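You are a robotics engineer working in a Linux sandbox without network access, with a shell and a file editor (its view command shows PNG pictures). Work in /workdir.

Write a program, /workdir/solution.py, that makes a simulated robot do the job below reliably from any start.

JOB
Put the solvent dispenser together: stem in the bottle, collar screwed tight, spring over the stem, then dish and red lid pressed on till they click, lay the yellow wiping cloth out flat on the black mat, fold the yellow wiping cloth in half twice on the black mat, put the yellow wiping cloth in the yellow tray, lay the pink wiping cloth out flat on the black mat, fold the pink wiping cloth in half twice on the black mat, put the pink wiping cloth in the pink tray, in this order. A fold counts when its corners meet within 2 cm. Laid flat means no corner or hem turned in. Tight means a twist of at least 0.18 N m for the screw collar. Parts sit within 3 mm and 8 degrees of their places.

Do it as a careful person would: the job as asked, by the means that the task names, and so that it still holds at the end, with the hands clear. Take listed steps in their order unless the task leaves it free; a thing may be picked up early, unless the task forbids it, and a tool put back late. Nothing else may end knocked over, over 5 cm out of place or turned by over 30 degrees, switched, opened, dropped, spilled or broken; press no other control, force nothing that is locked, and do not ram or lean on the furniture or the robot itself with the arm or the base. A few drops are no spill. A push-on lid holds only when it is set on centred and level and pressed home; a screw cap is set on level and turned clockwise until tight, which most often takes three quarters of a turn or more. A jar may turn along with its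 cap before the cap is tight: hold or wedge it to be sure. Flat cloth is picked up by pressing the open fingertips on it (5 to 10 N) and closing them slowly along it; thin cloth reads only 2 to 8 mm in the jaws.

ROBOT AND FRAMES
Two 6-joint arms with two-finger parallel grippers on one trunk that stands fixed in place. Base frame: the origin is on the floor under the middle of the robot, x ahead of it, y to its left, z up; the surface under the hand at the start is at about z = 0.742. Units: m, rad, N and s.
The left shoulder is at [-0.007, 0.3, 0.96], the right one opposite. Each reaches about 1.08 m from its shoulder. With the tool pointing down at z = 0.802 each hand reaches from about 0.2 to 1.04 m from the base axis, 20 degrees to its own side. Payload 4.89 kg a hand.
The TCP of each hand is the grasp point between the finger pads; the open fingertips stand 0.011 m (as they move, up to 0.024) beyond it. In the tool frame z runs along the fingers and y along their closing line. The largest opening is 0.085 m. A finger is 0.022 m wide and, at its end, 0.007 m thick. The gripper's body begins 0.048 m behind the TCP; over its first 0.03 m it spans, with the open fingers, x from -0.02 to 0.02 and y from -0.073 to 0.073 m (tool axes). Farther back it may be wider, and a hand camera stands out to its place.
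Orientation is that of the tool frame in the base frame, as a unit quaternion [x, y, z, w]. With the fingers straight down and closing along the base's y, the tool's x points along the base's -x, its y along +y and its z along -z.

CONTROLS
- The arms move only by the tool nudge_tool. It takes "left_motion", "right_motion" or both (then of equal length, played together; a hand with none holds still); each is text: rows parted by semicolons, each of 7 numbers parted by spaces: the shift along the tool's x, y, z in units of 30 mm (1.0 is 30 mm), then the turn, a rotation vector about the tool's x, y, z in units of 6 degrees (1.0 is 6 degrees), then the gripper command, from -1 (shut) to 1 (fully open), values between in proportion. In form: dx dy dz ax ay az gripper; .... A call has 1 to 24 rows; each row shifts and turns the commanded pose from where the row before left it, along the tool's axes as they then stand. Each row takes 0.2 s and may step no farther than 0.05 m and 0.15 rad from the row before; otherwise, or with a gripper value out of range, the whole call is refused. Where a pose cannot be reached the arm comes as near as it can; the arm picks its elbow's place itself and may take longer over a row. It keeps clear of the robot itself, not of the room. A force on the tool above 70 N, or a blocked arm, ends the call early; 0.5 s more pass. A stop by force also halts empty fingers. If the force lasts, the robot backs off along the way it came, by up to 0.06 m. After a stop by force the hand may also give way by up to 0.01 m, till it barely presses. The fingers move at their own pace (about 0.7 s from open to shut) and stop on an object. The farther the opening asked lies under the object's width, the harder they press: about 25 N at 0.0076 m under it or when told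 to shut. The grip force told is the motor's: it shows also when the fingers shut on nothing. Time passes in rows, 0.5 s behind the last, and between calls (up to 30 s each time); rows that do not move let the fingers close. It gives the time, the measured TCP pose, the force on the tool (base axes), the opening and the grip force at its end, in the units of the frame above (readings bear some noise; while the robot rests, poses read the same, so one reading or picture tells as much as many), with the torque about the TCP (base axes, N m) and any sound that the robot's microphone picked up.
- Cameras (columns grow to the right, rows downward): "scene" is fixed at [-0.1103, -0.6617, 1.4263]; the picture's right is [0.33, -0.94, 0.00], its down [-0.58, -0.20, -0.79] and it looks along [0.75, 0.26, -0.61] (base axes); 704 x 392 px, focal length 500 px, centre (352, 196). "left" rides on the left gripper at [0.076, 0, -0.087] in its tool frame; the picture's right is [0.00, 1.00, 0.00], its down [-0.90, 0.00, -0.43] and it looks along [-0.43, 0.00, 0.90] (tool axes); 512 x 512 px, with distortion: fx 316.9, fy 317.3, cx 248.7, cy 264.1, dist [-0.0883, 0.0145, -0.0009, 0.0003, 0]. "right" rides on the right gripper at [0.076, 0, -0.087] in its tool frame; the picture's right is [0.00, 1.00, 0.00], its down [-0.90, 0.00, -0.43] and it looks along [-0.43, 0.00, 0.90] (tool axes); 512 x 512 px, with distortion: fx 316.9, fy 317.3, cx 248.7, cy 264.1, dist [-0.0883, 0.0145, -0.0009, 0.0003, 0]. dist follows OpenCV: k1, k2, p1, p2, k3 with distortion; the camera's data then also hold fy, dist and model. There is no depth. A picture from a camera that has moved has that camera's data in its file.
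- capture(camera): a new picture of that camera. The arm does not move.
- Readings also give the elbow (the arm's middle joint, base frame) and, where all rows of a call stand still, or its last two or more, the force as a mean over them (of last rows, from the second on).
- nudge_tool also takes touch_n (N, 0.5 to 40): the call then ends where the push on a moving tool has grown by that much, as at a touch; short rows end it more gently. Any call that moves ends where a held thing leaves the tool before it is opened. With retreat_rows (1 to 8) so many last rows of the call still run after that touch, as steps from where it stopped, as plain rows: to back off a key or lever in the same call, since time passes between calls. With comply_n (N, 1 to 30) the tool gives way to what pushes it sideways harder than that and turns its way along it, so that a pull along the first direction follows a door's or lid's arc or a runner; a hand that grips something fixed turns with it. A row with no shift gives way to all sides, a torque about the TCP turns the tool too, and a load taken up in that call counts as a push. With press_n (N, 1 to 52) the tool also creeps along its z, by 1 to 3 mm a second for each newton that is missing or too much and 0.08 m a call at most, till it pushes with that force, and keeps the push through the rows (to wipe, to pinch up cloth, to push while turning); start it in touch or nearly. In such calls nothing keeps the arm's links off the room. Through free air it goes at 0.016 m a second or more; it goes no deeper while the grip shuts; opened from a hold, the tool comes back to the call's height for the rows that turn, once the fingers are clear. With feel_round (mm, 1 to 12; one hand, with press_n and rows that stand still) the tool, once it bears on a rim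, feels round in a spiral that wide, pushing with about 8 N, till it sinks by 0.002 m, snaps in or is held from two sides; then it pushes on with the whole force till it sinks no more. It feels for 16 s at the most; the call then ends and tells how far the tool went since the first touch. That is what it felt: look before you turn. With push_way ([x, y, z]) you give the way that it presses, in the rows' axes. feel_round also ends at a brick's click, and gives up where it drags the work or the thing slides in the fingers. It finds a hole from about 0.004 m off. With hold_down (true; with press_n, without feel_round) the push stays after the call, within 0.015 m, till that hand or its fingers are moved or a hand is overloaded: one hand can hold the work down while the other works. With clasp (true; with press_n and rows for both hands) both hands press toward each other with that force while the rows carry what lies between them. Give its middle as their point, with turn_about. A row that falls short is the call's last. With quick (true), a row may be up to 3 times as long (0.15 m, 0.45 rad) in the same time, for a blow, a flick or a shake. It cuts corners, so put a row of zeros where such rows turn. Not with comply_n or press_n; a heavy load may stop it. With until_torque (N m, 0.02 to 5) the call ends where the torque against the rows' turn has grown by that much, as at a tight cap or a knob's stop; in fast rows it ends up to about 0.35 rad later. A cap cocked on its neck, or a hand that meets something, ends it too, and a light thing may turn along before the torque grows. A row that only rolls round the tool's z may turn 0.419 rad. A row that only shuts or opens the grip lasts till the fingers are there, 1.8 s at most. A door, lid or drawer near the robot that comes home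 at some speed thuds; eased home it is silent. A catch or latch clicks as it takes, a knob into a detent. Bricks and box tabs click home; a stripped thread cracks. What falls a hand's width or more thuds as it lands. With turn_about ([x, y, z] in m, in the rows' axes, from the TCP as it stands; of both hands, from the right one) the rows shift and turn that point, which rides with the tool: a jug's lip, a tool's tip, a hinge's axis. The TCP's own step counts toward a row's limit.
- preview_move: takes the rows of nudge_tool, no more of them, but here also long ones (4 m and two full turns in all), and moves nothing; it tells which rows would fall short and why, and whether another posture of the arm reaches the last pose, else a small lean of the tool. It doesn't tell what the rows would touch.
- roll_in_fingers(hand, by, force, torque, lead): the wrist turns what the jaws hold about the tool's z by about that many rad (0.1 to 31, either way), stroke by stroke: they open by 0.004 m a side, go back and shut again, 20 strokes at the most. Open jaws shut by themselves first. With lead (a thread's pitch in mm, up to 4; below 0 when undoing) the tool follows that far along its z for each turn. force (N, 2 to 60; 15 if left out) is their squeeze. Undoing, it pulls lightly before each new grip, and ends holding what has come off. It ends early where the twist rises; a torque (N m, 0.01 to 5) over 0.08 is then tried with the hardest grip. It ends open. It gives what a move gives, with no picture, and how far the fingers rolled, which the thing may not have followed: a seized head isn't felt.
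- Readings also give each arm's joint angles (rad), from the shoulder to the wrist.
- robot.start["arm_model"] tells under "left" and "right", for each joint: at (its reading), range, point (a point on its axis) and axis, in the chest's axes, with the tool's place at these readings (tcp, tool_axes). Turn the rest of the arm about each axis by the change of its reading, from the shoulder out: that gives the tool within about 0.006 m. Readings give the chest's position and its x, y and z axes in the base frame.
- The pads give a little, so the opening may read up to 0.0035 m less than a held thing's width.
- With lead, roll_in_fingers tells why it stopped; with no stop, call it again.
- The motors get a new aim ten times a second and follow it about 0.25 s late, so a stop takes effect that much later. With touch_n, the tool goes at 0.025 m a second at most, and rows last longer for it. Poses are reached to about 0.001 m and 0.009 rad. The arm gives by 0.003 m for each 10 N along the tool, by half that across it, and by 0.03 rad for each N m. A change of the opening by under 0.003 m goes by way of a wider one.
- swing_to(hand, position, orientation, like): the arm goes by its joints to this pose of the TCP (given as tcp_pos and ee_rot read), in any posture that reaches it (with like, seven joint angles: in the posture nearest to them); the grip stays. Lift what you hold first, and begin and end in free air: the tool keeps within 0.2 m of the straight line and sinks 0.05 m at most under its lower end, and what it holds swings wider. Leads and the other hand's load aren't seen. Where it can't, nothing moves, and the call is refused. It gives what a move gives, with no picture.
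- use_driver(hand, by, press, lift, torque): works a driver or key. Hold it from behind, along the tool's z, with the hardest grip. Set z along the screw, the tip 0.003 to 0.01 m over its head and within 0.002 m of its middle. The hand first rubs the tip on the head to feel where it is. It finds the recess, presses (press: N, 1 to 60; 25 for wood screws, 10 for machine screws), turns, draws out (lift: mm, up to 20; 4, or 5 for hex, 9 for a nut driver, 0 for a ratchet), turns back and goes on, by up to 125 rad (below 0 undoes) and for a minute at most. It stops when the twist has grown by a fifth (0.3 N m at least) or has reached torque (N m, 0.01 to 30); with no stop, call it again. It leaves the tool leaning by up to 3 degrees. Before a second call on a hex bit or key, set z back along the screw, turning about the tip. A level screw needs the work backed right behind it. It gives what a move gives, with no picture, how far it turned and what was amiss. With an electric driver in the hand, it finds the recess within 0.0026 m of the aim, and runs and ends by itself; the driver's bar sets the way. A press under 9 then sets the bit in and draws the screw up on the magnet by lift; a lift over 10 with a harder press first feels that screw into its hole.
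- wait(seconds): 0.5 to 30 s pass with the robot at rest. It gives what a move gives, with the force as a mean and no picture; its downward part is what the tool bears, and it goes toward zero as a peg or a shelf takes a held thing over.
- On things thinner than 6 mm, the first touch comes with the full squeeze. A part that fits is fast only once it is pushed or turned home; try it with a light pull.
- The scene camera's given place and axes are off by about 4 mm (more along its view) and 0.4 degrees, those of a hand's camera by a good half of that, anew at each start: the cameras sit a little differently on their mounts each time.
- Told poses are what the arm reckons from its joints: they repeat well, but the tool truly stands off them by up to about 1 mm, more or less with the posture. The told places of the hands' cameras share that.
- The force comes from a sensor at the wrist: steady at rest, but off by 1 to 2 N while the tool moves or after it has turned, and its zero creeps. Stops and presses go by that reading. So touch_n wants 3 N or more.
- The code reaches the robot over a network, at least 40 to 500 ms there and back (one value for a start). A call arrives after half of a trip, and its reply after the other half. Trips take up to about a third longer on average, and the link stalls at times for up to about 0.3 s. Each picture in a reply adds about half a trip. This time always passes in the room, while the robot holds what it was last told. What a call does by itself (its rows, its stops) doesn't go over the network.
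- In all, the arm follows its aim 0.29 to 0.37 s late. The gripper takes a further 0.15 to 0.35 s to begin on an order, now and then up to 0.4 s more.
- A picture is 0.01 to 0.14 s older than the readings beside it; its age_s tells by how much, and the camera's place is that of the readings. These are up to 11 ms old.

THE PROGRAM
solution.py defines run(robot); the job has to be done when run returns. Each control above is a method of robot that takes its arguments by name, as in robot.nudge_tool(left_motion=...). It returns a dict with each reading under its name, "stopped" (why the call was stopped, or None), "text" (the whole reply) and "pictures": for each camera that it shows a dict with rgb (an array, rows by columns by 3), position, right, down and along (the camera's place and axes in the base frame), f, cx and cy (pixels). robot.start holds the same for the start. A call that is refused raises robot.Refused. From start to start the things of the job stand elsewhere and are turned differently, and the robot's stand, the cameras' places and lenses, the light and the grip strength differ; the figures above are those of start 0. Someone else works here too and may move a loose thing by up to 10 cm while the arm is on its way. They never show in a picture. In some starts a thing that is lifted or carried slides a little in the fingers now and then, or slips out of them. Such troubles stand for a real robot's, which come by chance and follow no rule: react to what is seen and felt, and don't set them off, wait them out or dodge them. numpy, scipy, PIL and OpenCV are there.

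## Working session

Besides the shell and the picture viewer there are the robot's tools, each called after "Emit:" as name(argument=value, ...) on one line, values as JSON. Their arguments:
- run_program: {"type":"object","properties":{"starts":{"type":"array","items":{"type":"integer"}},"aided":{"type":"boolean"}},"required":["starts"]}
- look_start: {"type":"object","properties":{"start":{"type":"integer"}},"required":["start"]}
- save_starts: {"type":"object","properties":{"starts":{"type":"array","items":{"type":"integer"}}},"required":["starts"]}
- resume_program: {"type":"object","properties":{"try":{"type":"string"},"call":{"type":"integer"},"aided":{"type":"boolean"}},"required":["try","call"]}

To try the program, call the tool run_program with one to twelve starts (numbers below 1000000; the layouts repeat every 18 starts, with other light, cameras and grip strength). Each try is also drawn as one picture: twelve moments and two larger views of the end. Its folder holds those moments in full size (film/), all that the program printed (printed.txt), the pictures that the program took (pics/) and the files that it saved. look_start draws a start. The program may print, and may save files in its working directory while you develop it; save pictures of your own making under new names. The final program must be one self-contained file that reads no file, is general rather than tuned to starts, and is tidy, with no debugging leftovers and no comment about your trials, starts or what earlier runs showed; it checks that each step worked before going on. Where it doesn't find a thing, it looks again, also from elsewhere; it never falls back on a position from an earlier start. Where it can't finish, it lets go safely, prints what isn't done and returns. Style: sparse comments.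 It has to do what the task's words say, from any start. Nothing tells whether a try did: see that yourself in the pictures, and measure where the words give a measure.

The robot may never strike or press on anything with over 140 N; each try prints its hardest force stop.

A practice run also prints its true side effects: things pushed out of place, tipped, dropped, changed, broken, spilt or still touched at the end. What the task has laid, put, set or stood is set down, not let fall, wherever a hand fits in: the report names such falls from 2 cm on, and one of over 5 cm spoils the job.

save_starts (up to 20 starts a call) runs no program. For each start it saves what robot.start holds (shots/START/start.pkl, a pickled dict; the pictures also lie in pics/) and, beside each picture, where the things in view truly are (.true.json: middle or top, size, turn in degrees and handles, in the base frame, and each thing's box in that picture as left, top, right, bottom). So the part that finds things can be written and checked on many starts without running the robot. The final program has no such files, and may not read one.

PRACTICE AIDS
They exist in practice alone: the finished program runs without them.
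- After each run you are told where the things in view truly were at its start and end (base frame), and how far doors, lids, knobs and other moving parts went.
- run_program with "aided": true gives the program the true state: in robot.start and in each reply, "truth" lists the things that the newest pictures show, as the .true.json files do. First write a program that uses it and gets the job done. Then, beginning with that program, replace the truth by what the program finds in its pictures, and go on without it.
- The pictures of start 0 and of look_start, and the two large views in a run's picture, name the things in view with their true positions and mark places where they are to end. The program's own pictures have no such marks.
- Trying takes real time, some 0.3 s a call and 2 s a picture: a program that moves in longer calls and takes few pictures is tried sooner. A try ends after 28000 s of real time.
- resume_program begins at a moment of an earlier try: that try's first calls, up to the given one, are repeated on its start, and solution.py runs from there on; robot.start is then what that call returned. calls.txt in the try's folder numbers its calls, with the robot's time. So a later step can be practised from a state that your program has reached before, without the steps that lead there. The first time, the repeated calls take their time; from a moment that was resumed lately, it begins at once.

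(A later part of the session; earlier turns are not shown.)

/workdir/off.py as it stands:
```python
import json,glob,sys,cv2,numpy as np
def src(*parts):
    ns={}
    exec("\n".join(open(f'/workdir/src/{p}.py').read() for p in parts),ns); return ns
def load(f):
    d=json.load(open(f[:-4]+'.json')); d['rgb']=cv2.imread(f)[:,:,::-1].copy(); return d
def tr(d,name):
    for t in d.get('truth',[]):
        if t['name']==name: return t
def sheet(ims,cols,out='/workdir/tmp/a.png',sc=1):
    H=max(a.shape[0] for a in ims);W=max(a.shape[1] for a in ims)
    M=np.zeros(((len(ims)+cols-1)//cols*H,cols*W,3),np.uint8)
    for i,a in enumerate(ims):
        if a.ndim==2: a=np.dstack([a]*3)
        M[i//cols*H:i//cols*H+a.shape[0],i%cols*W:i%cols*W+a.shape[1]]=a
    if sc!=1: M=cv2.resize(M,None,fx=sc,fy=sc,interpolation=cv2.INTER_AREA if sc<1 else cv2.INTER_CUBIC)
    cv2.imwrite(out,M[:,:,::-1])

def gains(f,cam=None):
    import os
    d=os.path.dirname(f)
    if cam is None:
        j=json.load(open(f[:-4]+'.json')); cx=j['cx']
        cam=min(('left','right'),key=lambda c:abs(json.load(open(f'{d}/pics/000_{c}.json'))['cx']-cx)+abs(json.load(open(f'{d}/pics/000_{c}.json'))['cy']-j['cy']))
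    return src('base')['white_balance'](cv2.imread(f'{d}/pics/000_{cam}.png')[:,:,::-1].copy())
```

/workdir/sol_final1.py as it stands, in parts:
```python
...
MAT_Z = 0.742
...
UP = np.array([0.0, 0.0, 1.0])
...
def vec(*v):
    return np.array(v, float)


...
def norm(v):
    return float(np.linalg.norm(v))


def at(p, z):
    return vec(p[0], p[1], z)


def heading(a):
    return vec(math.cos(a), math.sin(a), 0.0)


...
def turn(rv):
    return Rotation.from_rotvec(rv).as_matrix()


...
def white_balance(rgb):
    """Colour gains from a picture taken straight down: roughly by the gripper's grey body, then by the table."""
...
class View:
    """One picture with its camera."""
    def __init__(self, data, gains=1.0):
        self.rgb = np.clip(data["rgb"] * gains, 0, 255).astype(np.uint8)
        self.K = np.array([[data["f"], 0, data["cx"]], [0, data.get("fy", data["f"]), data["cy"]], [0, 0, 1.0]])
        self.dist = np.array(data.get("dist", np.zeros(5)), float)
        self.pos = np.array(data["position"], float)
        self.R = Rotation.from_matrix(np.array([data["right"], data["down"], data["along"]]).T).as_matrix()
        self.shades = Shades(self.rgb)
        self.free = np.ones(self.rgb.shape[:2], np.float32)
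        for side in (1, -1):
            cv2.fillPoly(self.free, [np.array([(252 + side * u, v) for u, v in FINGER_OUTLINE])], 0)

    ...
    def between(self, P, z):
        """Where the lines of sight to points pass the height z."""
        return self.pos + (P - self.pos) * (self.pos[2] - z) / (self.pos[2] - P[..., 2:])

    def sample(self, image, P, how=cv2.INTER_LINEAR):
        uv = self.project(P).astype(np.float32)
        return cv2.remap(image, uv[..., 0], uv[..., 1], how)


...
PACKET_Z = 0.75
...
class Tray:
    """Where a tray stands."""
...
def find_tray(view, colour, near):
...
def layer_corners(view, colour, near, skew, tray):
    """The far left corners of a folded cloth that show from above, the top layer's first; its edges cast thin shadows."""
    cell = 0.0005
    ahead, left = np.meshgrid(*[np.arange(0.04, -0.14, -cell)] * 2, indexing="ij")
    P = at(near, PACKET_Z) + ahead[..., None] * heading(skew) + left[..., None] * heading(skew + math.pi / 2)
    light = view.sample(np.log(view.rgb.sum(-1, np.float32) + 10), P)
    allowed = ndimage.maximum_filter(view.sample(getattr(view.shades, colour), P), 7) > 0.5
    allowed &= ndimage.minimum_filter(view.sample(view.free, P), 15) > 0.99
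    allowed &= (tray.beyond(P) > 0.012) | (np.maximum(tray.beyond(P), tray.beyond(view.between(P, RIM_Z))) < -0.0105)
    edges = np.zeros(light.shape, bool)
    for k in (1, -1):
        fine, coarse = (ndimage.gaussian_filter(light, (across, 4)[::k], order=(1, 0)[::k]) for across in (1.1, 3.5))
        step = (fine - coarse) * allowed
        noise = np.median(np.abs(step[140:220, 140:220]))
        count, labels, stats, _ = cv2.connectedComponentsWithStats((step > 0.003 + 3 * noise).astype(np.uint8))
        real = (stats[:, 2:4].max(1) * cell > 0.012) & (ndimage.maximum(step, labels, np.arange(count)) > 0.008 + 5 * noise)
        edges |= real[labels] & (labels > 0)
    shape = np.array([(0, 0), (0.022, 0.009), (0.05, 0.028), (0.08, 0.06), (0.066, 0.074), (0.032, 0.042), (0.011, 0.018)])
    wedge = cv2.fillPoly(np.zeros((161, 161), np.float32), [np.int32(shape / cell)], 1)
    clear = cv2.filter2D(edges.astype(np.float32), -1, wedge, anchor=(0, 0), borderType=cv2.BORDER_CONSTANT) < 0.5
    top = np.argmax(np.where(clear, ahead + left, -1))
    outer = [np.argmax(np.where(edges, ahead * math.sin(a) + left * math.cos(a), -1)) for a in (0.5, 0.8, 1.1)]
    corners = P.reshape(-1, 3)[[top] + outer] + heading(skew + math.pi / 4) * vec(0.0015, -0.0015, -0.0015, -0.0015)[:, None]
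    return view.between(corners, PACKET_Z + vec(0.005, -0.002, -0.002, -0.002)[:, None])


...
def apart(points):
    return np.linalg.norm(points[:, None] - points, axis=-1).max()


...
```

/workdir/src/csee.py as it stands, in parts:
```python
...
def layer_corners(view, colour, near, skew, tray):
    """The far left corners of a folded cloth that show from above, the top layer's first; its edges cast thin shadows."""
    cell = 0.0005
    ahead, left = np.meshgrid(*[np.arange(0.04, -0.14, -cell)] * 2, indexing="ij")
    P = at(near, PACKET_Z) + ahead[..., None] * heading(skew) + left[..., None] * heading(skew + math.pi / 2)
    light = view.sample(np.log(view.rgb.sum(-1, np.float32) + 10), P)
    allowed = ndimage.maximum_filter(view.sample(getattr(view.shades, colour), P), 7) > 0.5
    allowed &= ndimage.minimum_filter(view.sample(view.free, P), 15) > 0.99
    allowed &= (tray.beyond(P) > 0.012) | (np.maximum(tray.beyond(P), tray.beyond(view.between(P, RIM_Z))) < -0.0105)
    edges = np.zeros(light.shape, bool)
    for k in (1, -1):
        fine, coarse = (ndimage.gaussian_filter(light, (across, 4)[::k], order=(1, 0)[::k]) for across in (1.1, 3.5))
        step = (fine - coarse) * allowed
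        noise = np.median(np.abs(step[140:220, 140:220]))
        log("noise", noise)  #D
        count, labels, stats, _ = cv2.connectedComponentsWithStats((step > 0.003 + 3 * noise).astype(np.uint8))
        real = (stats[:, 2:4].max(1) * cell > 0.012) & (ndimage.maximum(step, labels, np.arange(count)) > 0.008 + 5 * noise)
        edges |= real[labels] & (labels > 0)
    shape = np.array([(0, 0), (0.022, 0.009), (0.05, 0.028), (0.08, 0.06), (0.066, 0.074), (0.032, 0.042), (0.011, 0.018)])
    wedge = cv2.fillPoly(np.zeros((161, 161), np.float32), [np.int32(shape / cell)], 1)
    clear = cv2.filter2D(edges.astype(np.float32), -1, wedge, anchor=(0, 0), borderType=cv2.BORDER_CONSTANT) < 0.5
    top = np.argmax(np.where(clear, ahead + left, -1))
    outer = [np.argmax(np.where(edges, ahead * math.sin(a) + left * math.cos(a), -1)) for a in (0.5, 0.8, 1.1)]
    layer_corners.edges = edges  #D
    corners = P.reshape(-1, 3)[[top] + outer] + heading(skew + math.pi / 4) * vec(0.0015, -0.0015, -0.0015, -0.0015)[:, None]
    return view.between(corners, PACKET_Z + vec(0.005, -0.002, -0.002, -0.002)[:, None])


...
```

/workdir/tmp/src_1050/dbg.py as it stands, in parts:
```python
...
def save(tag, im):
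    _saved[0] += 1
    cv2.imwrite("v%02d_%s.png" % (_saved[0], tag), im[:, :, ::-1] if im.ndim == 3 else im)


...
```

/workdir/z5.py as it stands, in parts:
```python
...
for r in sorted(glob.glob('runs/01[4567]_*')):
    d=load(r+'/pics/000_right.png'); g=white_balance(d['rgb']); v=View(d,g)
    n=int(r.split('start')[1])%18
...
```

```bash
cd /workdir && grep -n "gains\|bias" solution.py; sed -n '/^def colour_gains/,/^$/p' solution.py; cat mock.py | head -30; grep -n "PACKET_Z =\|RIM_Z =\|TRAY_Z =\|TRAY_SIDE =\|CLOTH_SIDE =" solution.py
```

```text
139:    """Colour gains from a picture taken straight down: roughly by the gripper's grey body, then by the table."""
141:    gains = body[1] / body
142:    smooth = cv2.blur(rgb, (5, 5)) * gains + 0.5
145:    return gains * TABLE_TINT / np.median(tint[table], 0) if table.mean() > 0.02 else gains
151:    def __init__(self, data, gains=1.0):
152:        self.rgb = np.clip(data["rgb"] * gains, 0, 255).astype(np.uint8)
640:        self.bias = {h: np.zeros(3) for h in HANDS}
641:        self.gains = {h: white_balance(robot.start["pictures"][h]["rgb"]) for h in HANDS}
682:        view = View(shot["pictures"][hand], self.gains[hand])
683:        view.pos -= self.pose(hand)[1] @ self.bias[hand]
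885:                    self.rig.bias["right"] += x[2:]
1585:        """Pushes the right edge up against a finger that stands by lift over the mat; returns the poses that undo this."""
import pickle,os,copy
from off import *
from scipy.spatial.transform import Rotation as Rot
class Fake:
    class Refused(Exception): pass
    def __init__(s,n,pic):
        s.start=pickle.load(open(f'/workdir/shots/{n}/start.pkl','rb')); s.now={k:v for k,v in s.start.items() if k!='pictures'}; s.pic=load(pic); s.t=0
        s.now['text']=''; s.now['stopped']=None
    def nudge_tool(s,**a):
        n=dict(s.now)
        for h in ('left','right'):
            if h+'_motion' not in a: continue
            p=np.array(n[h+'_tcp_pos']); R=Rot.from_quat(n[h+'_ee_rot']).as_matrix()
            rows=[list(map(float,r.split())) for r in a[h+'_motion'].split(';')]
            assert len(rows)<=24
            for r in rows:
                d=np.array(r[:3])*.03; w=np.array(r[3:6])*np.radians(6); k=3 if a.get('quick') else 1
                if np.linalg.norm(d)>.05*k or np.linalg.norm(w)>(.419 if np.linalg.norm(d)+np.abs(w[:2]).sum()<1e-9 else .15*k): raise s.Refused(str(r))
                p=p+R@d; R=R@Rot.from_rotvec(w).as_matrix()
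            n[h+'_tcp_pos']=np.round(p,4).tolist(); n[h+'_ee_rot']=Rot.from_matrix(R).as_quat().tolist(); n[h+'_finger_gap']=max(getattr(s,'min',.006),(r[6]+1)*.0425); n[h+'_grip_force']=10
        s.t+=.2*len(rows)+.7; n['time_s']=round(s.t,1); s.now=n; return n
    def capture(s,camera):
        return dict(s.now,pictures={camera:s.pic},truth=s.pic['truth'])
425:CLOTH_SIDE = 0.278
426:TRAY_SIDE = 0.19
427:TRAY_Z = 0.744
428:RIM_Z = 0.77
429:PACKET_Z = 0.75
```

```bash
cd /workdir && cat > r51.py <<'E'
import sys,glob,json,os,re,pickle
import numpy as np, cv2
from PIL import Image
ns={}
exec(open('sol_final1.py').read().replace('    corners = P.reshape','    layer_corners.edges = edges\n    corners = P.reshape'),ns); globals().update(ns)
def load(f):
    d=json.load(open(f[:-4]+'.json')); d['rgb']=np.array(Image.open(f).convert('RGB')); return d
out={}
for s in range(1071,1083):
    D=f'runs/051_start{s}/pics/'
    g=white_balance(load(D+'000_right.png')['rgb'])
    fs=sorted(glob.glob(D+'*_right.json'),key=lambda f:int(os.path.basename(f).split('_')[0]))
    T={int(l.split()[0]):float(l.split()[1]) for l in open(f'runs/051_start{s}/calls.txt')}
    seq=[]
    for f in fs:
        j=json.load(open(f)); n=int(os.path.basename(f).split('_')[0])
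        seq.append((n,j['position'],j['along'],j['right']))
    rows=[]
    for i,(n,p,a,r) in enumerate(seq):
        if abs(p[2]-0.917)<0.02 and abs(r[0])>0.9 and a[2]<-0.8: rows.append((i,n,p,T.get(n)))
    out[s]=(g,seq,rows)
    print(s,' '.join('%d@%d(%.2f)'%(n,t or 0,p[1]) for i,n,p,t in rows))
pickle.dump(out,open('tmp/r51.pkl','wb'))
E
python3 r51.py
```

```text
1071 247@427(-0.19) 253@438(-0.19) 270@459(-0.58) 276@470(-0.58) 374@654(-0.20) 380@663(-0.20) 509@894(-0.19) 515@906(-0.19) 528@937(-0.28) 536@946(-0.26) 549@965(-0.35) 693@1241(-0.19) 699@1247(-0.19) 707@1257(-0.19) 850@1529(-0.20) 856@1537(-0.20) 1007@1797(-0.20) 1013@1803(-0.20) 1021@1816(-0.19) 1271@2289(-0.20) 1277@2300(-0.20) 1285@2308(-0.19) 1569@2839(-0.19) 1575@2853(-0.19)
1072 395@672(-0.14) 402@685(-0.14) 537@933(-0.14) 543@939(-0.14) 555@959(-0.22) 570@982(-0.53) 576@993(-0.53) 728@1260(-0.13) 734@1268(-0.13) 850@0(-0.14) 856@0(-0.14) 869@0(-0.23) 877@0(-0.21) 892@0(-0.53) 898@0(-0.53)
1073 281@598(-0.25) 288@612(-0.25) 303@641(-0.63) 309@652(-0.63) 520@1108(-0.25) 646@0(-0.24) 652@0(-0.24) 660@0(-0.24) 676@0(-0.64) 682@0(-0.64)
1074 331@616(-0.18) 338@634(-0.18) 354@673(-0.57) 360@686(-0.57) 502@972(-0.18) 509@981(-0.18) 521@1005(-0.27) 529@1021(-0.27) 542@1042(-0.36) 986@1972(-0.17) 992@1983(-0.18) 1004@2001(-0.27) 1018@2034(-0.57) 1024@2049(-0.57) 1124@2255(-0.18) 1131@2267(-0.18) 1143@2286(-0.28) 1158@2310(-0.58) 1164@2324(-0.58) 1286@2575(-0.18) 1292@2588(-0.18) 1304@2603(-0.29) 1320@2642(-0.58) 1326@2657(-0.58) 1434@2881(-0.19) 1440@2892(-0.19) 1453@2930(-0.27) 1461@2941(-0.27) 1476@2962(-0.58) 1482@2976(-0.58)
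1075 320@619(-0.29) 327@627(-0.29) 340@654(-0.38) 353@678(-0.48) 477@924(-0.29) 483@933(-0.29) 495@971(-0.38) 504@984(-0.37) 518@1009(-0.68) 525@1018(-0.68) 636@1252(-0.30) 642@1260(-0.30) 650@1282(-0.30) 662@1311(-0.38) 671@1329(-0.37) 679@1342(-0.36) 693@1365(-0.68) 700@1384(-0.68) 806@0(-0.29) 812@0(-0.29) 824@0(-0.39) 840@0(-0.68) 846@0(-0.68)
1076 273@484(-0.19) 279@495(-0.19) 292@522(-0.29) 307@543(-0.58) 313@551(-0.58) 413@745(-0.19) 419@763(-0.19) 435@787(-0.60) 441@792(-0.60) 560@0(-0.25) 566@0(-0.25) 574@0(-0.23) 590@0(-0.60) 596@0(-0.60)
1077 258@483(-0.20) 265@493(-0.20) 280@511(-0.58) 286@524(-0.58) 472@883(-0.21) 479@893(-0.21) 487@906(-0.19) 708@1315(-0.19) 714@1335(-0.19) 726@1353(-0.27) 741@1378(-0.58) 748@1397(-0.58) 857@0(-0.19) 863@0(-0.19) 875@0(-0.28) 890@0(-0.58) 896@0(-0.58)
1078 260@453(-0.18) 266@462(-0.18) 279@494(-0.28) 294@519(-0.60) 301@529(-0.60) 398@0(-0.19) 404@0(-0.19) 420@0(-0.58) 426@0(-0.58)
1079 290@563(-0.29) 296@571(-0.29) 312@592(-0.68) 318@602(-0.68) 414@0(-0.31) 420@0(-0.31) 436@0(-0.67) 442@0(-0.67)
1080 348@604(-0.24) 354@613(-0.24) 367@643(-0.33) 381@663(-0.63) 388@677(-0.63) 689@1235(-0.28) 696@1243(-0.28) 708@1260(-0.36) 722@1293(-0.63) 728@1304(-0.63) 906@0(-0.25) 912@0(-0.25) 927@0(-0.63) 934@0(-0.63)
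1081 295@531(-0.13) 301@537(-0.13) 424@762(-0.16) 430@775(-0.16) 439@792(-0.16) 454@827(-0.54) 460@832(-0.54) 645@1178(-0.15) 651@1186(-0.15) 666@1208(-0.54) 672@1224(-0.54) 839@0(-0.15) 845@0(-0.15) 861@0(-0.54) 867@0(-0.54)
1082 299@543(-0.21) 305@554(-0.21) 314@568(-0.20) 329@587(-0.59) 335@604(-0.59) 460@858(-0.19) 466@870(-0.19) 475@883(-0.19) 487@908(-0.29) 503@948(-0.57) 509@955(-0.57) 639@1202(-0.20) 645@1209(-0.20) 661@1232(-0.57) 667@1248(-0.57) 817@1535(-0.21) 823@1544(-0.21) 838@1567(-0.57) 844@1583(-0.57) 1081@0(-0.19) 1087@0(-0.19) 1099@0(-0.29) 1114@0(-0.57) 1120@0(-0.57)
```

```bash
cd /workdir && cat > r52.py <<'E'
import sys,glob,json,os,re,pickle
import numpy as np, cv2
from PIL import Image
ns={}
exec(open('sol_final1.py').read().replace('    corners = P.reshape','    layer_corners.edges = edges\n    corners = P.reshape'),ns); globals().update(ns)
import io,contextlib
with contextlib.redirect_stdout(io.StringIO()):
    import j51
def load(f):
    d=json.load(open(f[:-4]+'.json')); d['rgb']=np.array(Image.open(f).convert('RGB')); return d
out=pickle.load(open('tmp/r51.pkl','rb'))
tiles={}; cases=[]
for s,(g,seq,rows) in out.items():
    D=f'runs/051_start{s}/pics/'
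    pairs=[(a,b) for a,b in zip(rows,rows[1:]) if a[2][1]<-0.5 and b[2][1]<-0.5 and b[0]==a[0]+1]
    res=[]
    for a,b in pairs:
        tv=View(load(D+'%03d_right.png'%seq[a[0]-1][0]),g)
        best=None
        for col in ('yellow','pink'):
            t=find_tray(tv,col,tv.pos+tv.R[:,2]*(tv.pos[2]-.75)/-tv.R[2,2])
            if t and abs(t.middle[0]+.07-a[2][0])<.08: best=col,t
        if not best: print(s,a,'no tray'); continue
        col,t=best
        corner=t.middle+turn(UP*t.skew)@vec(.07,.07,0)
        vs=[View(load(D+'%03d_right.png'%r[1]),g) for r in (a,b)]
        res.append((col,t,corner,vs,a[1]))
    for k,(col,t,corner,vs,n) in enumerate(res):
        final=all(r[0]!=col for r in res[k+1:]) and j51.R[s][col=='pink'] is not None
        C=np.array(j51.R[s][col=='pink']) if final else None
        est=[]; ims=[]
        for v in vs:
            c=layer_corners(v,col,corner,t.skew,t); c2=np.array([at(p,MAT_Z) for p in c]); est.append((apart(c2),norm(c2[0]-corner),c2))
            cell=.00025
            ah,le=np.meshgrid(*[np.arange(0.035,-0.06,-cell)]*2,indexing='ij')
            P=at(corner,PACKET_Z)+ah[...,None]*heading(t.skew)+le[...,None]*heading(t.skew+math.pi/2)
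            im=v.sample(v.rgb,P,cv2.INTER_CUBIC).astype(np.float32); gr=im.sum(-1); m=np.median(gr)
            im=np.clip(150+ (gr-m)/m*500,0,255).astype(np.uint8); im=np.dstack([im]*3).copy()
            def px(p):
                q=v.between(np.array([p]),PACKET_Z)[0]-corner
                return int((0.035-q@heading(t.skew+math.pi/2))/cell),int((0.035-q@heading(t.skew))/cell)
            for i,p in enumerate(c): cv2.circle(im,px(p),5,(0,255,0) if i==0 else (0,160,255),1)
            if C is not None and v is vs[1]:
                for p in C: cv2.circle(im,px(p),3,(255,0,0),-1)
            cv2.putText(im,'%d %s est %.0f'%(s,col[0],1000*est[-1][0]),(5,370),0,.7,(255,255,0),2)
            ims.append(im)
        tr=None if C is None else (apart(C[:,:2]),apart(C))
        print(s,col,n,'est %.1f %.1f'%(1000*est[0][0],1000*est[1][0]),'off %.0f %.0f'%(1000*est[0][1],1000*est[1][1]),'moved %.0f'%(1000*norm(est[0][2][0]-est[1][2][0])),'' if tr is None else 'TRUE %.1f %.1f'%(1000*tr[0],1000*tr[1]))
        tiles[s,col,final,n]=np.hstack(ims)
        cases.append((s,col,n,final,t.middle,t.skew,corner,C))
pickle.dump((tiles,cases),open('tmp/r52.pkl','wb'))
bad=[(1072,'pink'),(1078,'pink'),(1080,'yellow'),(1080,'pink'),(1081,'yellow'),(1082,'yellow')]
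T=[v for k,v in tiles.items() if k[2] and k[:2] in bad]
Image.fromarray(np.vstack([np.hstack(T[i:i+2]) for i in range(0,len(T)-1,2)])).save('tmp/bad.png')
E
time python3 r52.py
```

```text
1071 yellow 270 est 4.6 4.5 off 19 17 moved 2 TRUE 7.1 13.1
1072 yellow 570 est 16.1 14.9 off 24 26 moved 11 TRUE 16.0 16.0
1072 pink 892 est 9.8 14.2 off 11 11 moved 2 TRUE 27.0 27.1
1073 yellow 303 est 11.4 10.2 off 17 14 moved 2 TRUE 11.4 14.4
1073 pink 676 est 9.1 12.5 off 20 16 moved 4 TRUE 9.9 13.4
1074 yellow 354 est 33.6 25.4 off 25 22 moved 8 
1074 yellow 1018 est 10.2 6.0 off 20 14 moved 6 TRUE 10.2 11.2
1074 pink 1158 est 18.7 17.3 off 13 12 moved 2 
1074 pink 1320 est 18.7 19.2 off 13 12 moved 1 
1074 pink 1476 est 23.2 19.6 off 16 14 moved 5 
1075 yellow 518 est 18.8 18.2 off 21 19 moved 2 
1075 yellow 693 est 13.8 12.0 off 30 26 moved 5 TRUE 16.3 17.3
1075 pink 840 est 10.1 2.9 off 9 9 moved 1 TRUE 5.8 8.2
1076 yellow 307 est 16.5 12.1 off 20 15 moved 5 TRUE 12.6 13.0
1076 pink 435 est 22.6 20.9 off 20 19 moved 2 
1076 pink 590 est 12.7 2.5 off 19 6 moved 13 TRUE 8.2 16.2
1077 yellow 280 est 15.0 14.0 off 19 17 moved 2 TRUE 13.6 14.2
1077 pink 741 est 20.2 16.8 off 21 15 moved 5 
1077 pink 890 est 13.7 19.1 off 22 18 moved 6 TRUE 11.3 14.3
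1078 yellow 294 est 2.5 2.1 off 14 11 moved 3 TRUE 6.3 12.7
1078 pink 420 est 5.0 15.1 off 17 16 moved 2 TRUE 20.0 20.2
1079 yellow 312 est 9.9 10.7 off 9 8 moved 3 TRUE 11.0 17.0
1079 pink 436 est 9.8 9.4 off 11 12 moved 4 TRUE 6.1 10.3
1080 yellow 381 est 18.8 18.9 off 27 26 moved 1 
1080 yellow 722 est 15.4 9.6 off 27 27 moved 2 TRUE 19.1 27.2
1080 pink 927 est 13.8 15.2 off 6 5 moved 2 TRUE 22.6 25.6
1081 yellow 454 est 23.3 20.9 off 18 16 moved 2 
1081 yellow 666 est 31.9 15.6 off 24 20 moved 4 TRUE 19.8 23.2
1081 pink 861 est 16.8 14.8 off 18 15 moved 3 TRUE 16.3 16.4
1082 yellow 329 est 19.2 14.8 off 13 8 moved 5 TRUE 36.5 37.2
1082 pink 503 est 21.2 21.7 off 20 19 moved 1 
1082 pink 661 est 16.9 16.8 off 12 9 moved 3 
1082 pink 838 est 20.5 24.5 off 14 13 moved 1 
1082 pink 1114 est 10.9 10.1 off 23 22 moved 2 TRUE 14.3 14.5
real	0m13.665s
user	0m13.474s
sys	0m0.387s
```

View /workdir/tmp/bad.png

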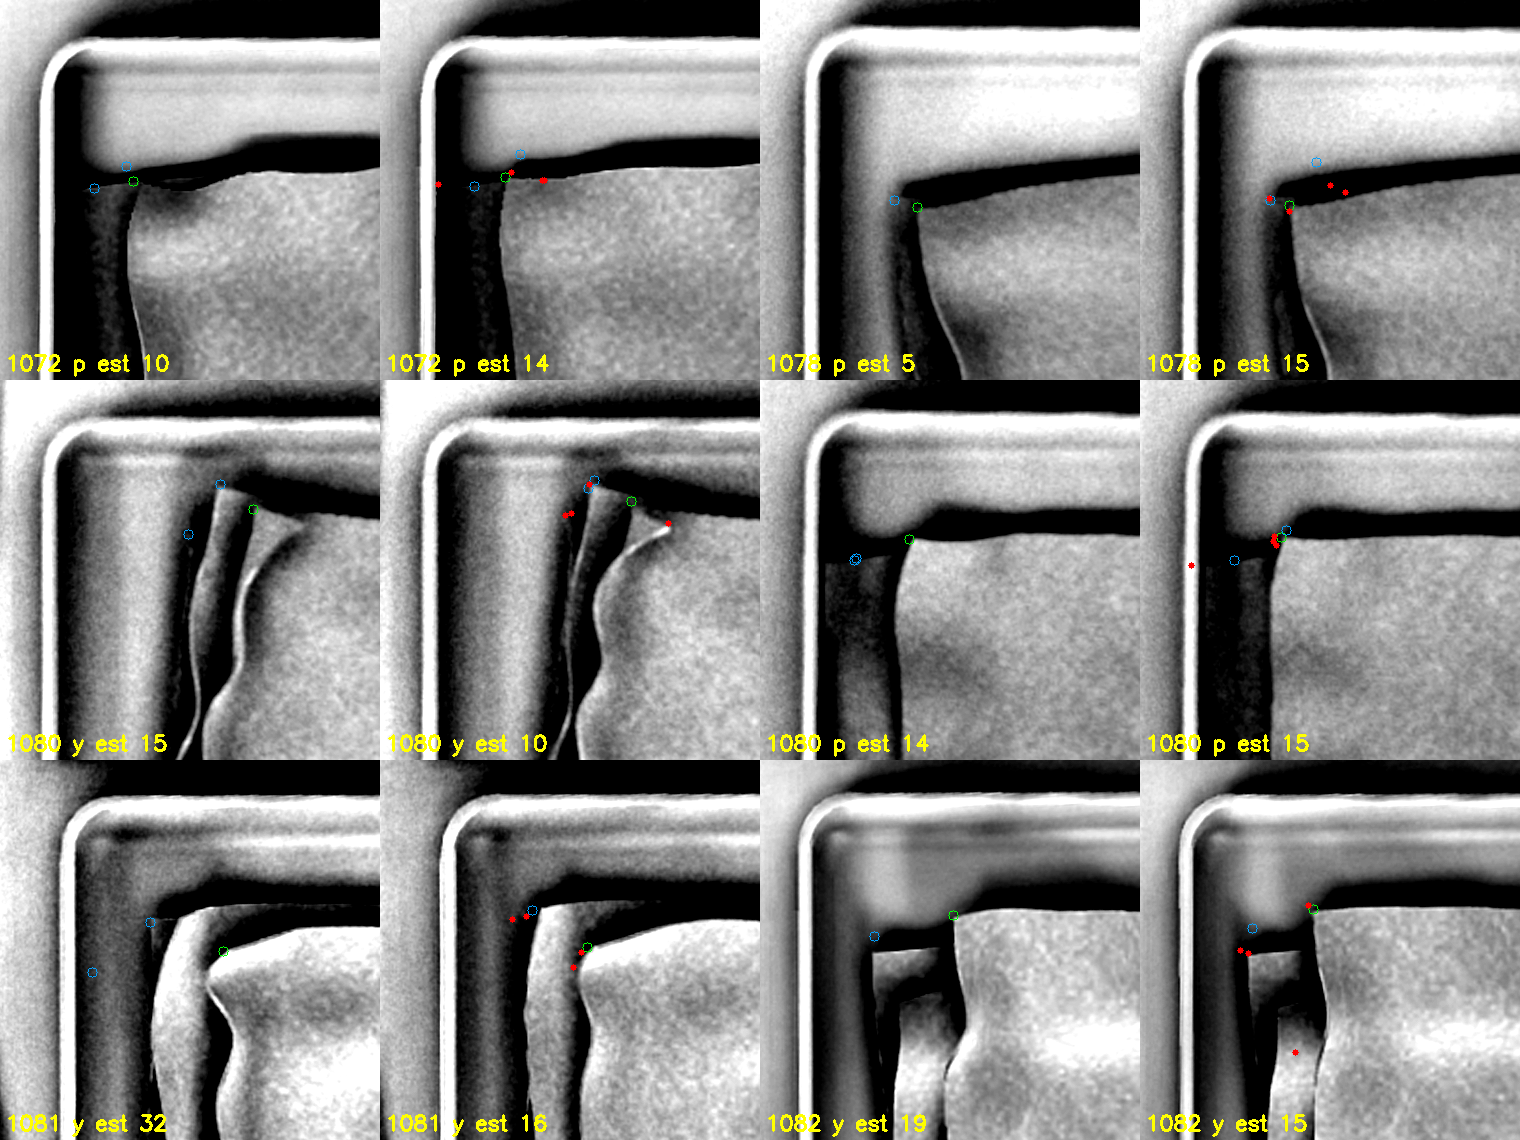

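```bash
cd /workdir && for r in 049 048 047 046 045 044; do grep -H "PACKET tray" runs/${r}_*/printed.txt 2>/dev/null | sed -E 's#runs/([0-9]+)_start([0-9]+)/printed.txt: *PACKET tray (\[\[.*\]\]) (spread [^ ]+) seen.* ([0-9.]+)$#\1 \2 \3 \4 \5#' ; done | cut -c1-110 | head -90; cat z37.py | head -40
```

```text
import sys,glob,re,ast,numpy as np
rows=[]
for r in sorted(sum((glob.glob('runs/%s*'%b) for b in sys.argv[1:]),[])):
    L=open(r+'/log.txt').read().split('\n'); order=None; new=False
    for i,l in enumerate(L):
        if l.startswith('  T lay'):
            C=np.array(ast.literal_eval(l[l.index('[['):l.index(']]')+2])); order=[int(np.argmax(C@np.array(k))) for k in ((-1,1,0),(1,1,0),(1,-1,0),(-1,-1,0))]; new=True
        if l.startswith('  T fold1') and new and L[i+1].startswith('fold misfit'):
            new=False
            C=np.array(ast.literal_eval(l[l.index('[['):l.index(']]')+2]))[order]*1000
            a,b=(C[1]-C[0])[:2],(C[2]-C[3])[:2]
            rows.append((max(np.linalg.norm(a),np.linalg.norm(b)),r[5:8]+r[-2:],np.round(a).astype(int),np.round(b).astype(int),L[i+1][12:]))
for x in sorted(rows,key=lambda x:x[0]): print('%3.0f'%x[0],*x[1:])
```

```bash
cd /workdir && cat > r53.py <<'E'
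import pickle,json,numpy as np,cv2
from PIL import Image
out=pickle.load(open('tmp/r51.pkl','rb'))
g,seq,rows=out[1071]
ims=[]
for i,n,p,t in rows[4:]:
    im=np.array(Image.open('runs/051_start1071/pics/%03d_right.png'%n).convert('RGB')).astype(np.float32)[40:400,76:436]
    im=np.clip(im*g*170/np.percentile((im*g).mean(-1),75),0,255).astype(np.uint8).copy()
    cv2.putText(im,str(n),(5,25),0,.8,(255,255,0),2); ims.append(cv2.resize(im,(300,300),interpolation=cv2.INTER_AREA))
while len(ims)%5: ims.append(ims[0]*0)
Image.fromarray(np.vstack([np.hstack(ims[i:i+5]) for i in range(0,len(ims),5)])).save('tmp/m1071.png')
E
python3 r53.py
```

```text
(no output)
```

View /workdir/tmp/m1071.png

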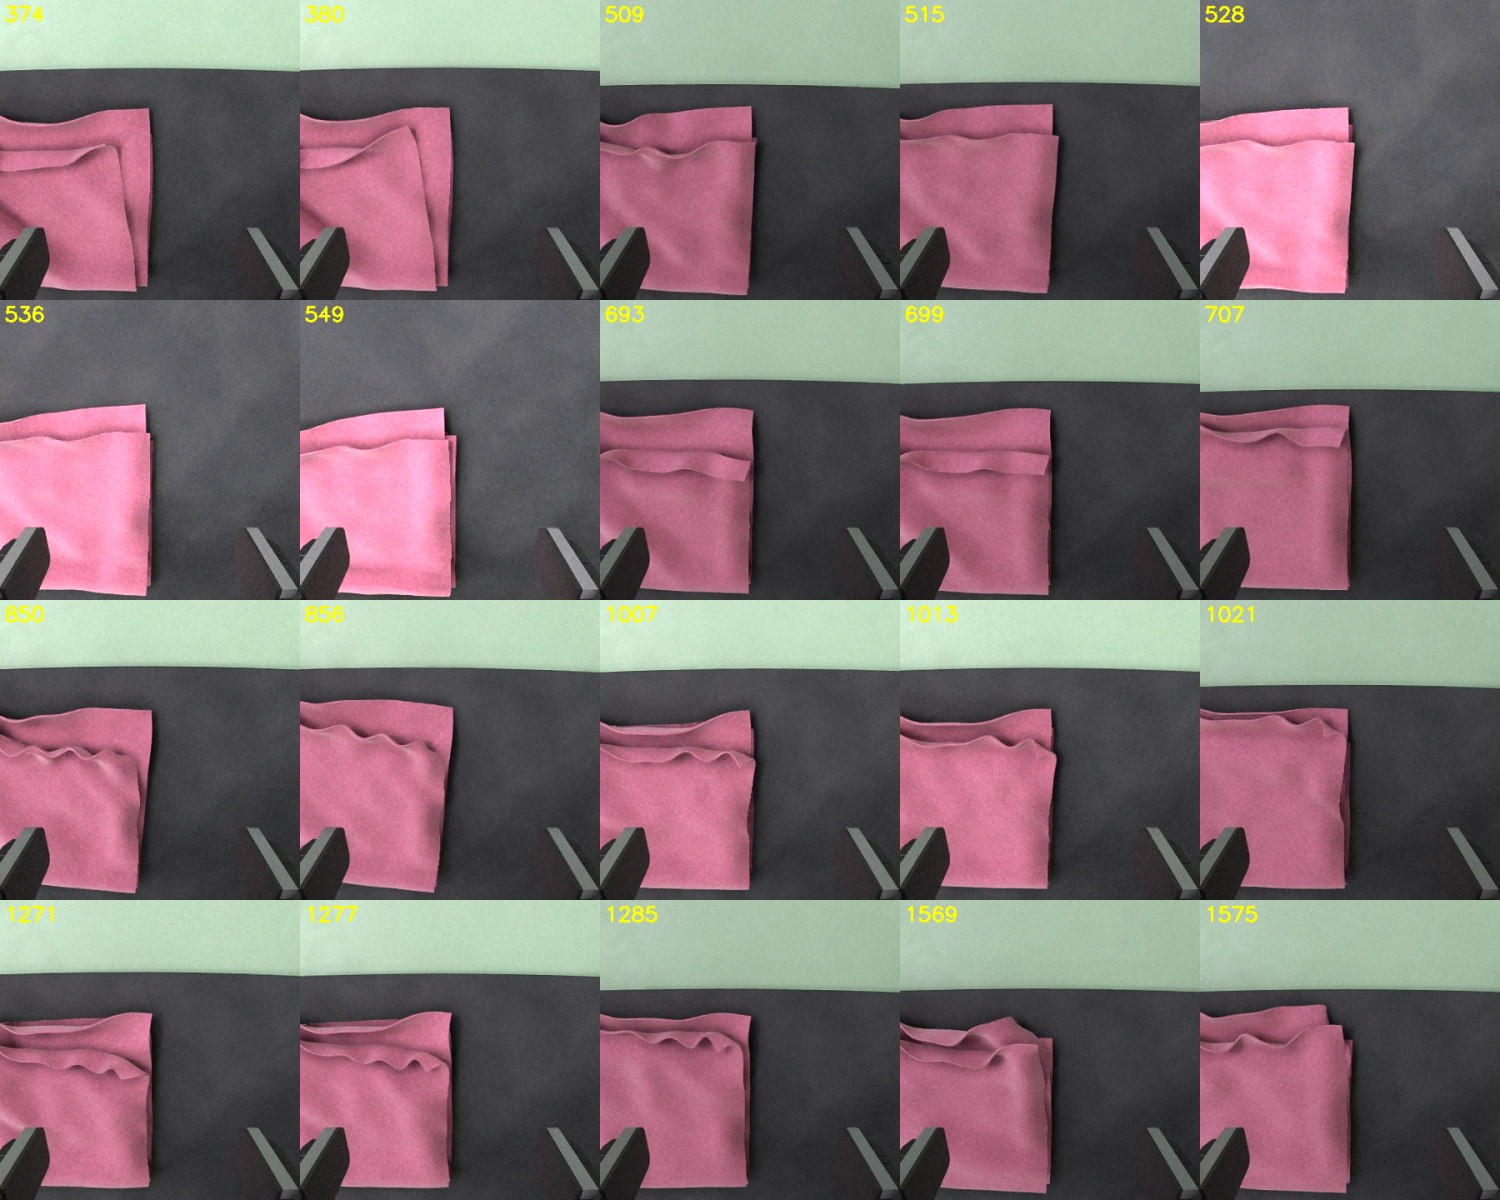

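```bash
cd /workdir && for r in 049 048 047 046 045; do grep -H "PACKET tray" runs/${r}_*/log.txt 2>/dev/null | sed -E 's#runs/([0-9]+)_start([0-9]+)/log.txt: *PACKET tray (\[\[.*\]\]) (spread [^ ]+) seen.* ([0-9.]+)$#\1 \2 \3 \4 \5#' ; done | cut -c1-110 | head -100; ls runs/049_start1060 | grep -i tray | head; sed -n '/^def keep/,/^$/p' src/dbg.py; sed -n '/^def load/,/^$/p' off.py
```

```text
049 1059 [[-1, 3, 2], [-3, 4, 3], [-3, -12, 12]] spread 16/est18 511.0
049 1059 [[-1, 2, 2], [-2, 4, 3], [-2, -12, 9]] spread 16/est16 518.9
049 1060 [[2, 1, 2], [0, -11, 10], [-4, 2, 13]] spread 14/est11 472.1
049 1060 [[3, 2, 2], [1, -10, 8], [-3, 3, 13]] spread 14/est9 480.4
049 1060 [[1, 2, 3], [-2, 13, 10], [-6, 2, 13]] spread 13/est14 692.9
049 1060 [[1, 3, 3], [-1, 14, 9], [-5, 4, 9]] spread 14/est10 700.6
049 1061 [[2, 1, 3], [4, 3, 4], [8, -9, 10]] spread 13/est13 469.9
049 1061 [[2, 1, 2], [5, 3, 3], [9, -9, 8]] spread 13/est13 477.2
049 1062 [[3, 3, 7], [-2, 5, 8], [14, -19, 12]] spread 29/est23 527.1
049 1062 [[2, 2, 5], [-3, 4, 6], [15, -18, 10]] spread 28/est22 533.9
049 1062 [[2, 0, 1], [0, -5, 10], [7, -8, 13]] spread 11/est14 874.9
049 1062 [[2, 1, 2], [1, -4, 9], [10, -5, 10]] spread 11/est15 882.0
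049 1063 [[-1, 0, 2], [-1, 3, 16], [-3, 10, 17]] spread 10/est4 511.4
049 1063 [[-1, 0, 2], [0, 5, 13], [-4, 9, 19]] spread 10/est19 519.5
049 1063 [[1, 5, 3], [-1, -4, 17], [-6, 2, 19]] spread 9/est11 1071.6
049 1063 [[2, 5, 2], [2, 2, 15], [-3, 6, 15]] spread 7/est22 1079.7
049 1064 [[2, 3, 2], [-1, 6, 3], [-6, 4, 11]] spread 8/est7 480.1
049 1064 [[2, 3, 2], [-1, 6, 3], [-5, 4, 7]] spread 7/est5 488.4
049 1064 [[-1, 1, 4], [-2, 6, 9], [7, -9, 12]] spread 17/est18 718.2
049 1064 [[-1, 1, 2], [7, -8, 8], [-2, 6, 8]] spread 17/est20 726.2
049 1064 [[1, 5, 3], [-5, -1, 9], [-3, 10, 11]] spread 11/est12 1011.3
049 1064 [[1, 5, 2], [-4, -1, 8], [-2, 10, 10]] spread 11/est11 1019.4
049 1065 [[0, 2, 2], [-1, 5, 10], [-1, -12, 12]] spread 17/est16 854.7
049 1065 [[0, 2, 2], [0, 5, 10], [0, -12, 11]] spread 17/est16 863.1
049 1065 [[-1, 1, 1], [11, -16, 5], [3, 4, 9]] spread 22/est30 1135.2
049 1065 [[-1, 1, 1], [6, -14, 6], [3, 4, 8]] spread 18/est19 1143.1
049 1066 [[1, 1, 5], [-5, 6, 6], [0, -10, 8]] spread 17/est15 647.7
049 1066 [[2, 1, 4], [-4, 7, 5], [2, -9, 7]] spread 17/est13 655.8
049 1067 [[1, 4, 1], [-14, 3, 13], [-7, 5, 16]] spread 15/est15 683.5
049 1067 [[1, 5, 1], [-14, 4, 11], [-7, 7, 14]] spread 15/est15 690.7
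049 1068 [[0, 1, 2], [-6, 13, 5], [-3, 0, 8]] spread 14/est14 566.7
049 1068 [[0, 1, 2], [-6, 13, 5], [-3, 0, 8]] spread 14/est13 575.1
049 1068 [[0, 2, 2], [-9, 12, 7], [-3, 0, 18]] spread 15/est16 1037.6
049 1068 [[0, 1, 2], [-7, 12, 8], [-3, 2, 13]] spread 14/est12 1045.8
049 1069 [[2, 4, 2], [5, 0, 14], [4, -1, 15]] spread 5/est2 611.7
049 1069 [[2, 3, 2], [5, 1, 13], [4, -1, 13]] spread 5/est2 621.1
049 1070 [[2, 2, 3], [4, 3, 5], [4, -14, 10]] spread 17/est29 1054.8
049 1070 [[2, 2, 3], [3, 3, 5], [2, -13, 8]] spread 16/est24 1063.6
s38_tray.json
s38_tray.png
s39_tray.json
s39_tray.png
s40_trayside.json
s40_trayside.png
s41_trayside.json
s41_trayside.png
s60_tray.json
s60_tray.png
def keep(g, tag):
    cam, d = next(iter(g.shot["pictures"].items()))
    _saved[0] += 1
    name = "s%02d_%s" % (_saved[0], tag)
    cv2.imwrite(name + ".png", d["rgb"][:, :, ::-1])
    meta = {k: (v.tolist() if isinstance(v, np.ndarray) else v) for k, v in d.items() if k != "rgb"}
    meta["truth"] = g.shot.get("truth", [])
    meta["tcp"], meta["tool"] = [x.tolist() for x in g.pose(cam)]
    meta["position"] = (np.array(d["position"]) - g.pose(cam)[1] @ g.bias[cam]).tolist()
    meta["gap"] = g.gap(cam)
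    json.dump(meta, open(name + ".json", "w"), default=str)

def load(f):
    d=json.load(open(f[:-4]+'.json')); d['rgb']=cv2.imread(f)[:,:,::-1].copy(); return d
def tr(d,name):
    for t in d.get('truth',[]):
        if t['name']==name: return t
def sheet(ims,cols,out='/workdir/tmp/a.png',sc=1):
    H=max(a.shape[0] for a in ims);W=max(a.shape[1] for a in ims)
    M=np.zeros(((len(ims)+cols-1)//cols*H,cols*W,3),np.uint8)
    for i,a in enumerate(ims):
        if a.ndim==2: a=np.dstack([a]*3)
        M[i//cols*H:i//cols*H+a.shape[0],i%cols*W:i%cols*W+a.shape[1]]=a
    if sc!=1: M=cv2.resize(M,None,fx=sc,fy=sc,interpolation=cv2.INTER_AREA if sc<1 else cv2.INTER_CUBIC)
    cv2.imwrite(out,M[:,:,::-1])
```

```bash
cd /workdir && for d in runs/049_*; do echo -n "${d: -4}: "; grep -E "PACKET|^settle|^brush|^TROUBLE|CLOTH DONE" $d/log.txt | sed -E 's/ *PACKET (mat|tray) .*spread ([0-9?]+)\/est([0-9]+).*/\1 \2~\3/; s/^brush.*/B/; s/^settle/S/; s/^TROUBLE.*/X |/; s/^CLOTH DONE.*/OK ||/' | tr '\n' ' ' | sed 's/mat /m/g; s/tray /t/g'; echo; done
cat > r54.py <<'E'
import sys,glob,json,os,re,pickle
import numpy as np, cv2
from PIL import Image
ns={}
exec(open('sol_final1.py').read(),ns); globals().update(ns)
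def load(f):
    d=json.load(open(f[:-4]+'.json')); d['rgb']=np.array(Image.open(f).convert('RGB')); return d
out=pickle.load(open('tmp/r51.pkl','rb')); tiles,cases=pickle.load(open('tmp/r52.pkl','rb'))
for s,col,n,final,mid,skew,corner,C in cases:
    g,seq,rows=out[s]; i=[r[1] for r in rows].index(n)
    t=Tray.__new__(Tray); t.middle,t.skew=mid,skew
    o=[]
    for r in rows[i:i+2]:
        v=View(load(f'runs/051_start{s}/pics/%03d_right.png'%r[1]),g)
        c=layer_corners(v,col,corner,skew,t); q=(c-mid)@turn(UP*skew)
        o.append('est %4.1f gapA %4.1f gapL %4.1f'%(1000*apart(c[:,:2]),1000*(.095-q[:,0].max()),1000*(.095-q[:,1].max())))
    print(s,col[0],' | '.join(o),'' if C is None else 'TRUE %.1f %.1f'%(1000*apart(C[:,:2]),1000*apart(C)))
E
python3 r54.py
```

```text
1059: m10~16 m15~15 t16~18 t16~16 OK || X | m32~37 X | m94~105 X | X | 
1060: m14~16 m17~17 t14~11 t14~9 OK || m21~17 m21~18 t13~14 t14~10 OK || 
1061: m15~14 m15~16 t13~13 t13~13 OK || m25~30 m23~27 B m14~20 B m20~24 X | X | X | 
1062: m18~23 m17~16 t29~23 t28~22 X | m13~16 m11~15 t11~14 t11~15 OK || X | X | 
1063: m16~17 m17~18 t10~4 t10~19 X | m15~20 m13~13 t9~11 t7~22 X | X | 
1064: m20~10 m20~18 t8~7 t7~5 OK || m12~14 m12~13 t17~18 t17~20 X | m13~14 m15~15 t11~12 t11~11 OK || 
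1065: X | m40~102 X | m19~22 m19~22 S m17~15 t17~16 t17~16 OK || m12~7 m18~21 B m18~21 S m7~5 t22~30 t18~19 X | X | 
1066: m24~30 m19~22 S m20~19 B m16~13 t17~15 t17~13 OK || X | X | 
1067: m17~14 m18~15 t15~15 t15~15 OK || X | X | X | X | X | X | X | X | X | X | 
1068: m23~10 m23~23 S m14~5 t14~14 t14~13 OK || m88~108 X | m21~22 m22~18 t15~16 t14~12 OK || 
1069: m22~5 m22~20 S m9~4 t5~2 t5~2 OK || m28~34 X | m65~110 X | 
1070: m33~37 X | m14~21 m12~14 t17~29 t16~24 X | X | 
1071 y est  4.6 gapA 11.8 gapL 39.1 | est  4.5 gapA 11.8 gapL 36.5 TRUE 7.1 13.1
1072 y est 16.1 gapA 30.5 gapL 28.9 | est 14.9 gapA 40.1 gapL 23.9 TRUE 16.0 16.0
1072 p est  9.8 gapA 31.5 gapL 13.8 | est 14.2 gapA 28.5 gapL 13.8 TRUE 27.0 27.1
1073 y est 11.4 gapA 34.0 gapL 27.9 | est 10.2 gapA 33.1 gapL 27.4 TRUE 11.4 14.4
1073 p est  9.1 gapA 20.9 gapL 36.5 | est 12.5 gapA 14.3 gapL 34.5 TRUE 9.9 13.4
1074 y est 33.6 gapA 31.1 gapL 16.7 | est 25.4 gapA 36.1 gapL 18.3 
1074 y est 10.2 gapA 29.6 gapL 33.9 | est  6.0 gapA 28.2 gapL 32.4 TRUE 10.2 11.2
1074 p est 18.7 gapA 20.4 gapL 18.3 | est 17.3 gapA 19.4 gapL 17.8 
1074 p est 18.7 gapA 24.3 gapL 19.3 | est 19.2 gapA 24.3 gapL 17.3 
1074 p est 23.2 gapA 30.1 gapL 17.3 | est 19.6 gapA 33.0 gapL 16.8 
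1075 y est 18.8 gapA 18.9 gapL 26.9 | est 18.2 gapA 19.4 gapL 25.4 
1075 y est 13.8 gapA 11.3 gapL 38.5 | est 12.0 gapA 11.3 gapL 35.5 TRUE 16.3 17.3
1075 p est 10.1 gapA 23.9 gapL 19.3 | est  2.9 gapA 28.5 gapL 16.8 TRUE 5.8 8.2
1076 y est 16.5 gapA 16.6 gapL 27.9 | est 12.1 gapA 17.6 gapL 26.9 TRUE 12.6 13.0
1076 p est 22.6 gapA 34.0 gapL 26.4 | est 20.9 gapA 35.0 gapL 23.3 
1076 p est 12.7 gapA 24.9 gapL 31.9 | est  2.5 gapA 25.4 gapL 30.5 TRUE 8.2 16.2
1077 y est 15.0 gapA 13.8 gapL 27.4 | est 14.0 gapA 15.5 gapL 25.9 TRUE 13.6 14.2
1077 p est 20.2 gapA 19.4 gapL 25.4 | est 16.8 gapA 18.4 gapL 23.4 
1077 p est 13.7 gapA 41.1 gapL 21.8 | est 19.1 gapA 31.5 gapL 20.3 TRUE 11.3 14.3
1078 y est  2.5 gapA 30.5 gapL 34.5 | est  2.1 gapA 31.0 gapL 32.0 TRUE 6.3 12.7
1078 p est  5.0 gapA 40.1 gapL 23.8 | est 15.1 gapA 30.5 gapL 22.8 TRUE 20.0 20.2
1079 y est  9.9 gapA 31.9 gapL 20.3 | est 10.7 gapA 31.6 gapL 16.3 TRUE 11.0 17.0
1079 p est  9.8 gapA 26.5 gapL 19.3 | est  9.4 gapA 23.0 gapL 15.9 TRUE 6.1 10.3
1080 y est 18.8 gapA 26.7 gapL 33.5 | est 18.9 gapA 25.8 gapL 32.5 
1080 y est 15.4 gapA 15.8 gapL 37.5 | est  9.6 gapA 14.8 gapL 42.6 TRUE 19.1 27.2
1080 p est 13.8 gapA 30.1 gapL 13.7 | est 15.2 gapA 27.5 gapL 13.7 TRUE 22.6 25.6
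1081 y est 23.3 gapA 36.5 gapL 15.2 | est 20.9 gapA 32.0 gapL 16.2 
1081 y est 31.9 gapA 30.5 gapL 13.2 | est 15.6 gapA 27.4 gapL 28.4 TRUE 19.8 23.2
1081 p est 16.8 gapA 26.4 gapL 24.8 | est 14.8 gapA 21.4 gapL 26.9 TRUE 16.3 16.4
1082 y est 19.2 gapA 29.1 gapL 18.8 | est 14.8 gapA 27.7 gapL 18.3 TRUE 36.5 37.2
1082 p est 21.2 gapA 36.9 gapL 21.8 | est 21.7 gapA 36.4 gapL 20.3 
1082 p est 16.9 gapA 34.5 gapL 15.8 | est 16.8 gapA 32.5 gapL 13.7 
1082 p est 20.5 gapA 28.2 gapL 18.8 | est 24.5 gapA 27.2 gapL 15.8 
1082 p est 10.9 gapA 36.6 gapL 25.9 | est 10.1 gapA 36.6 gapL 24.4 TRUE 14.3 14.5
```

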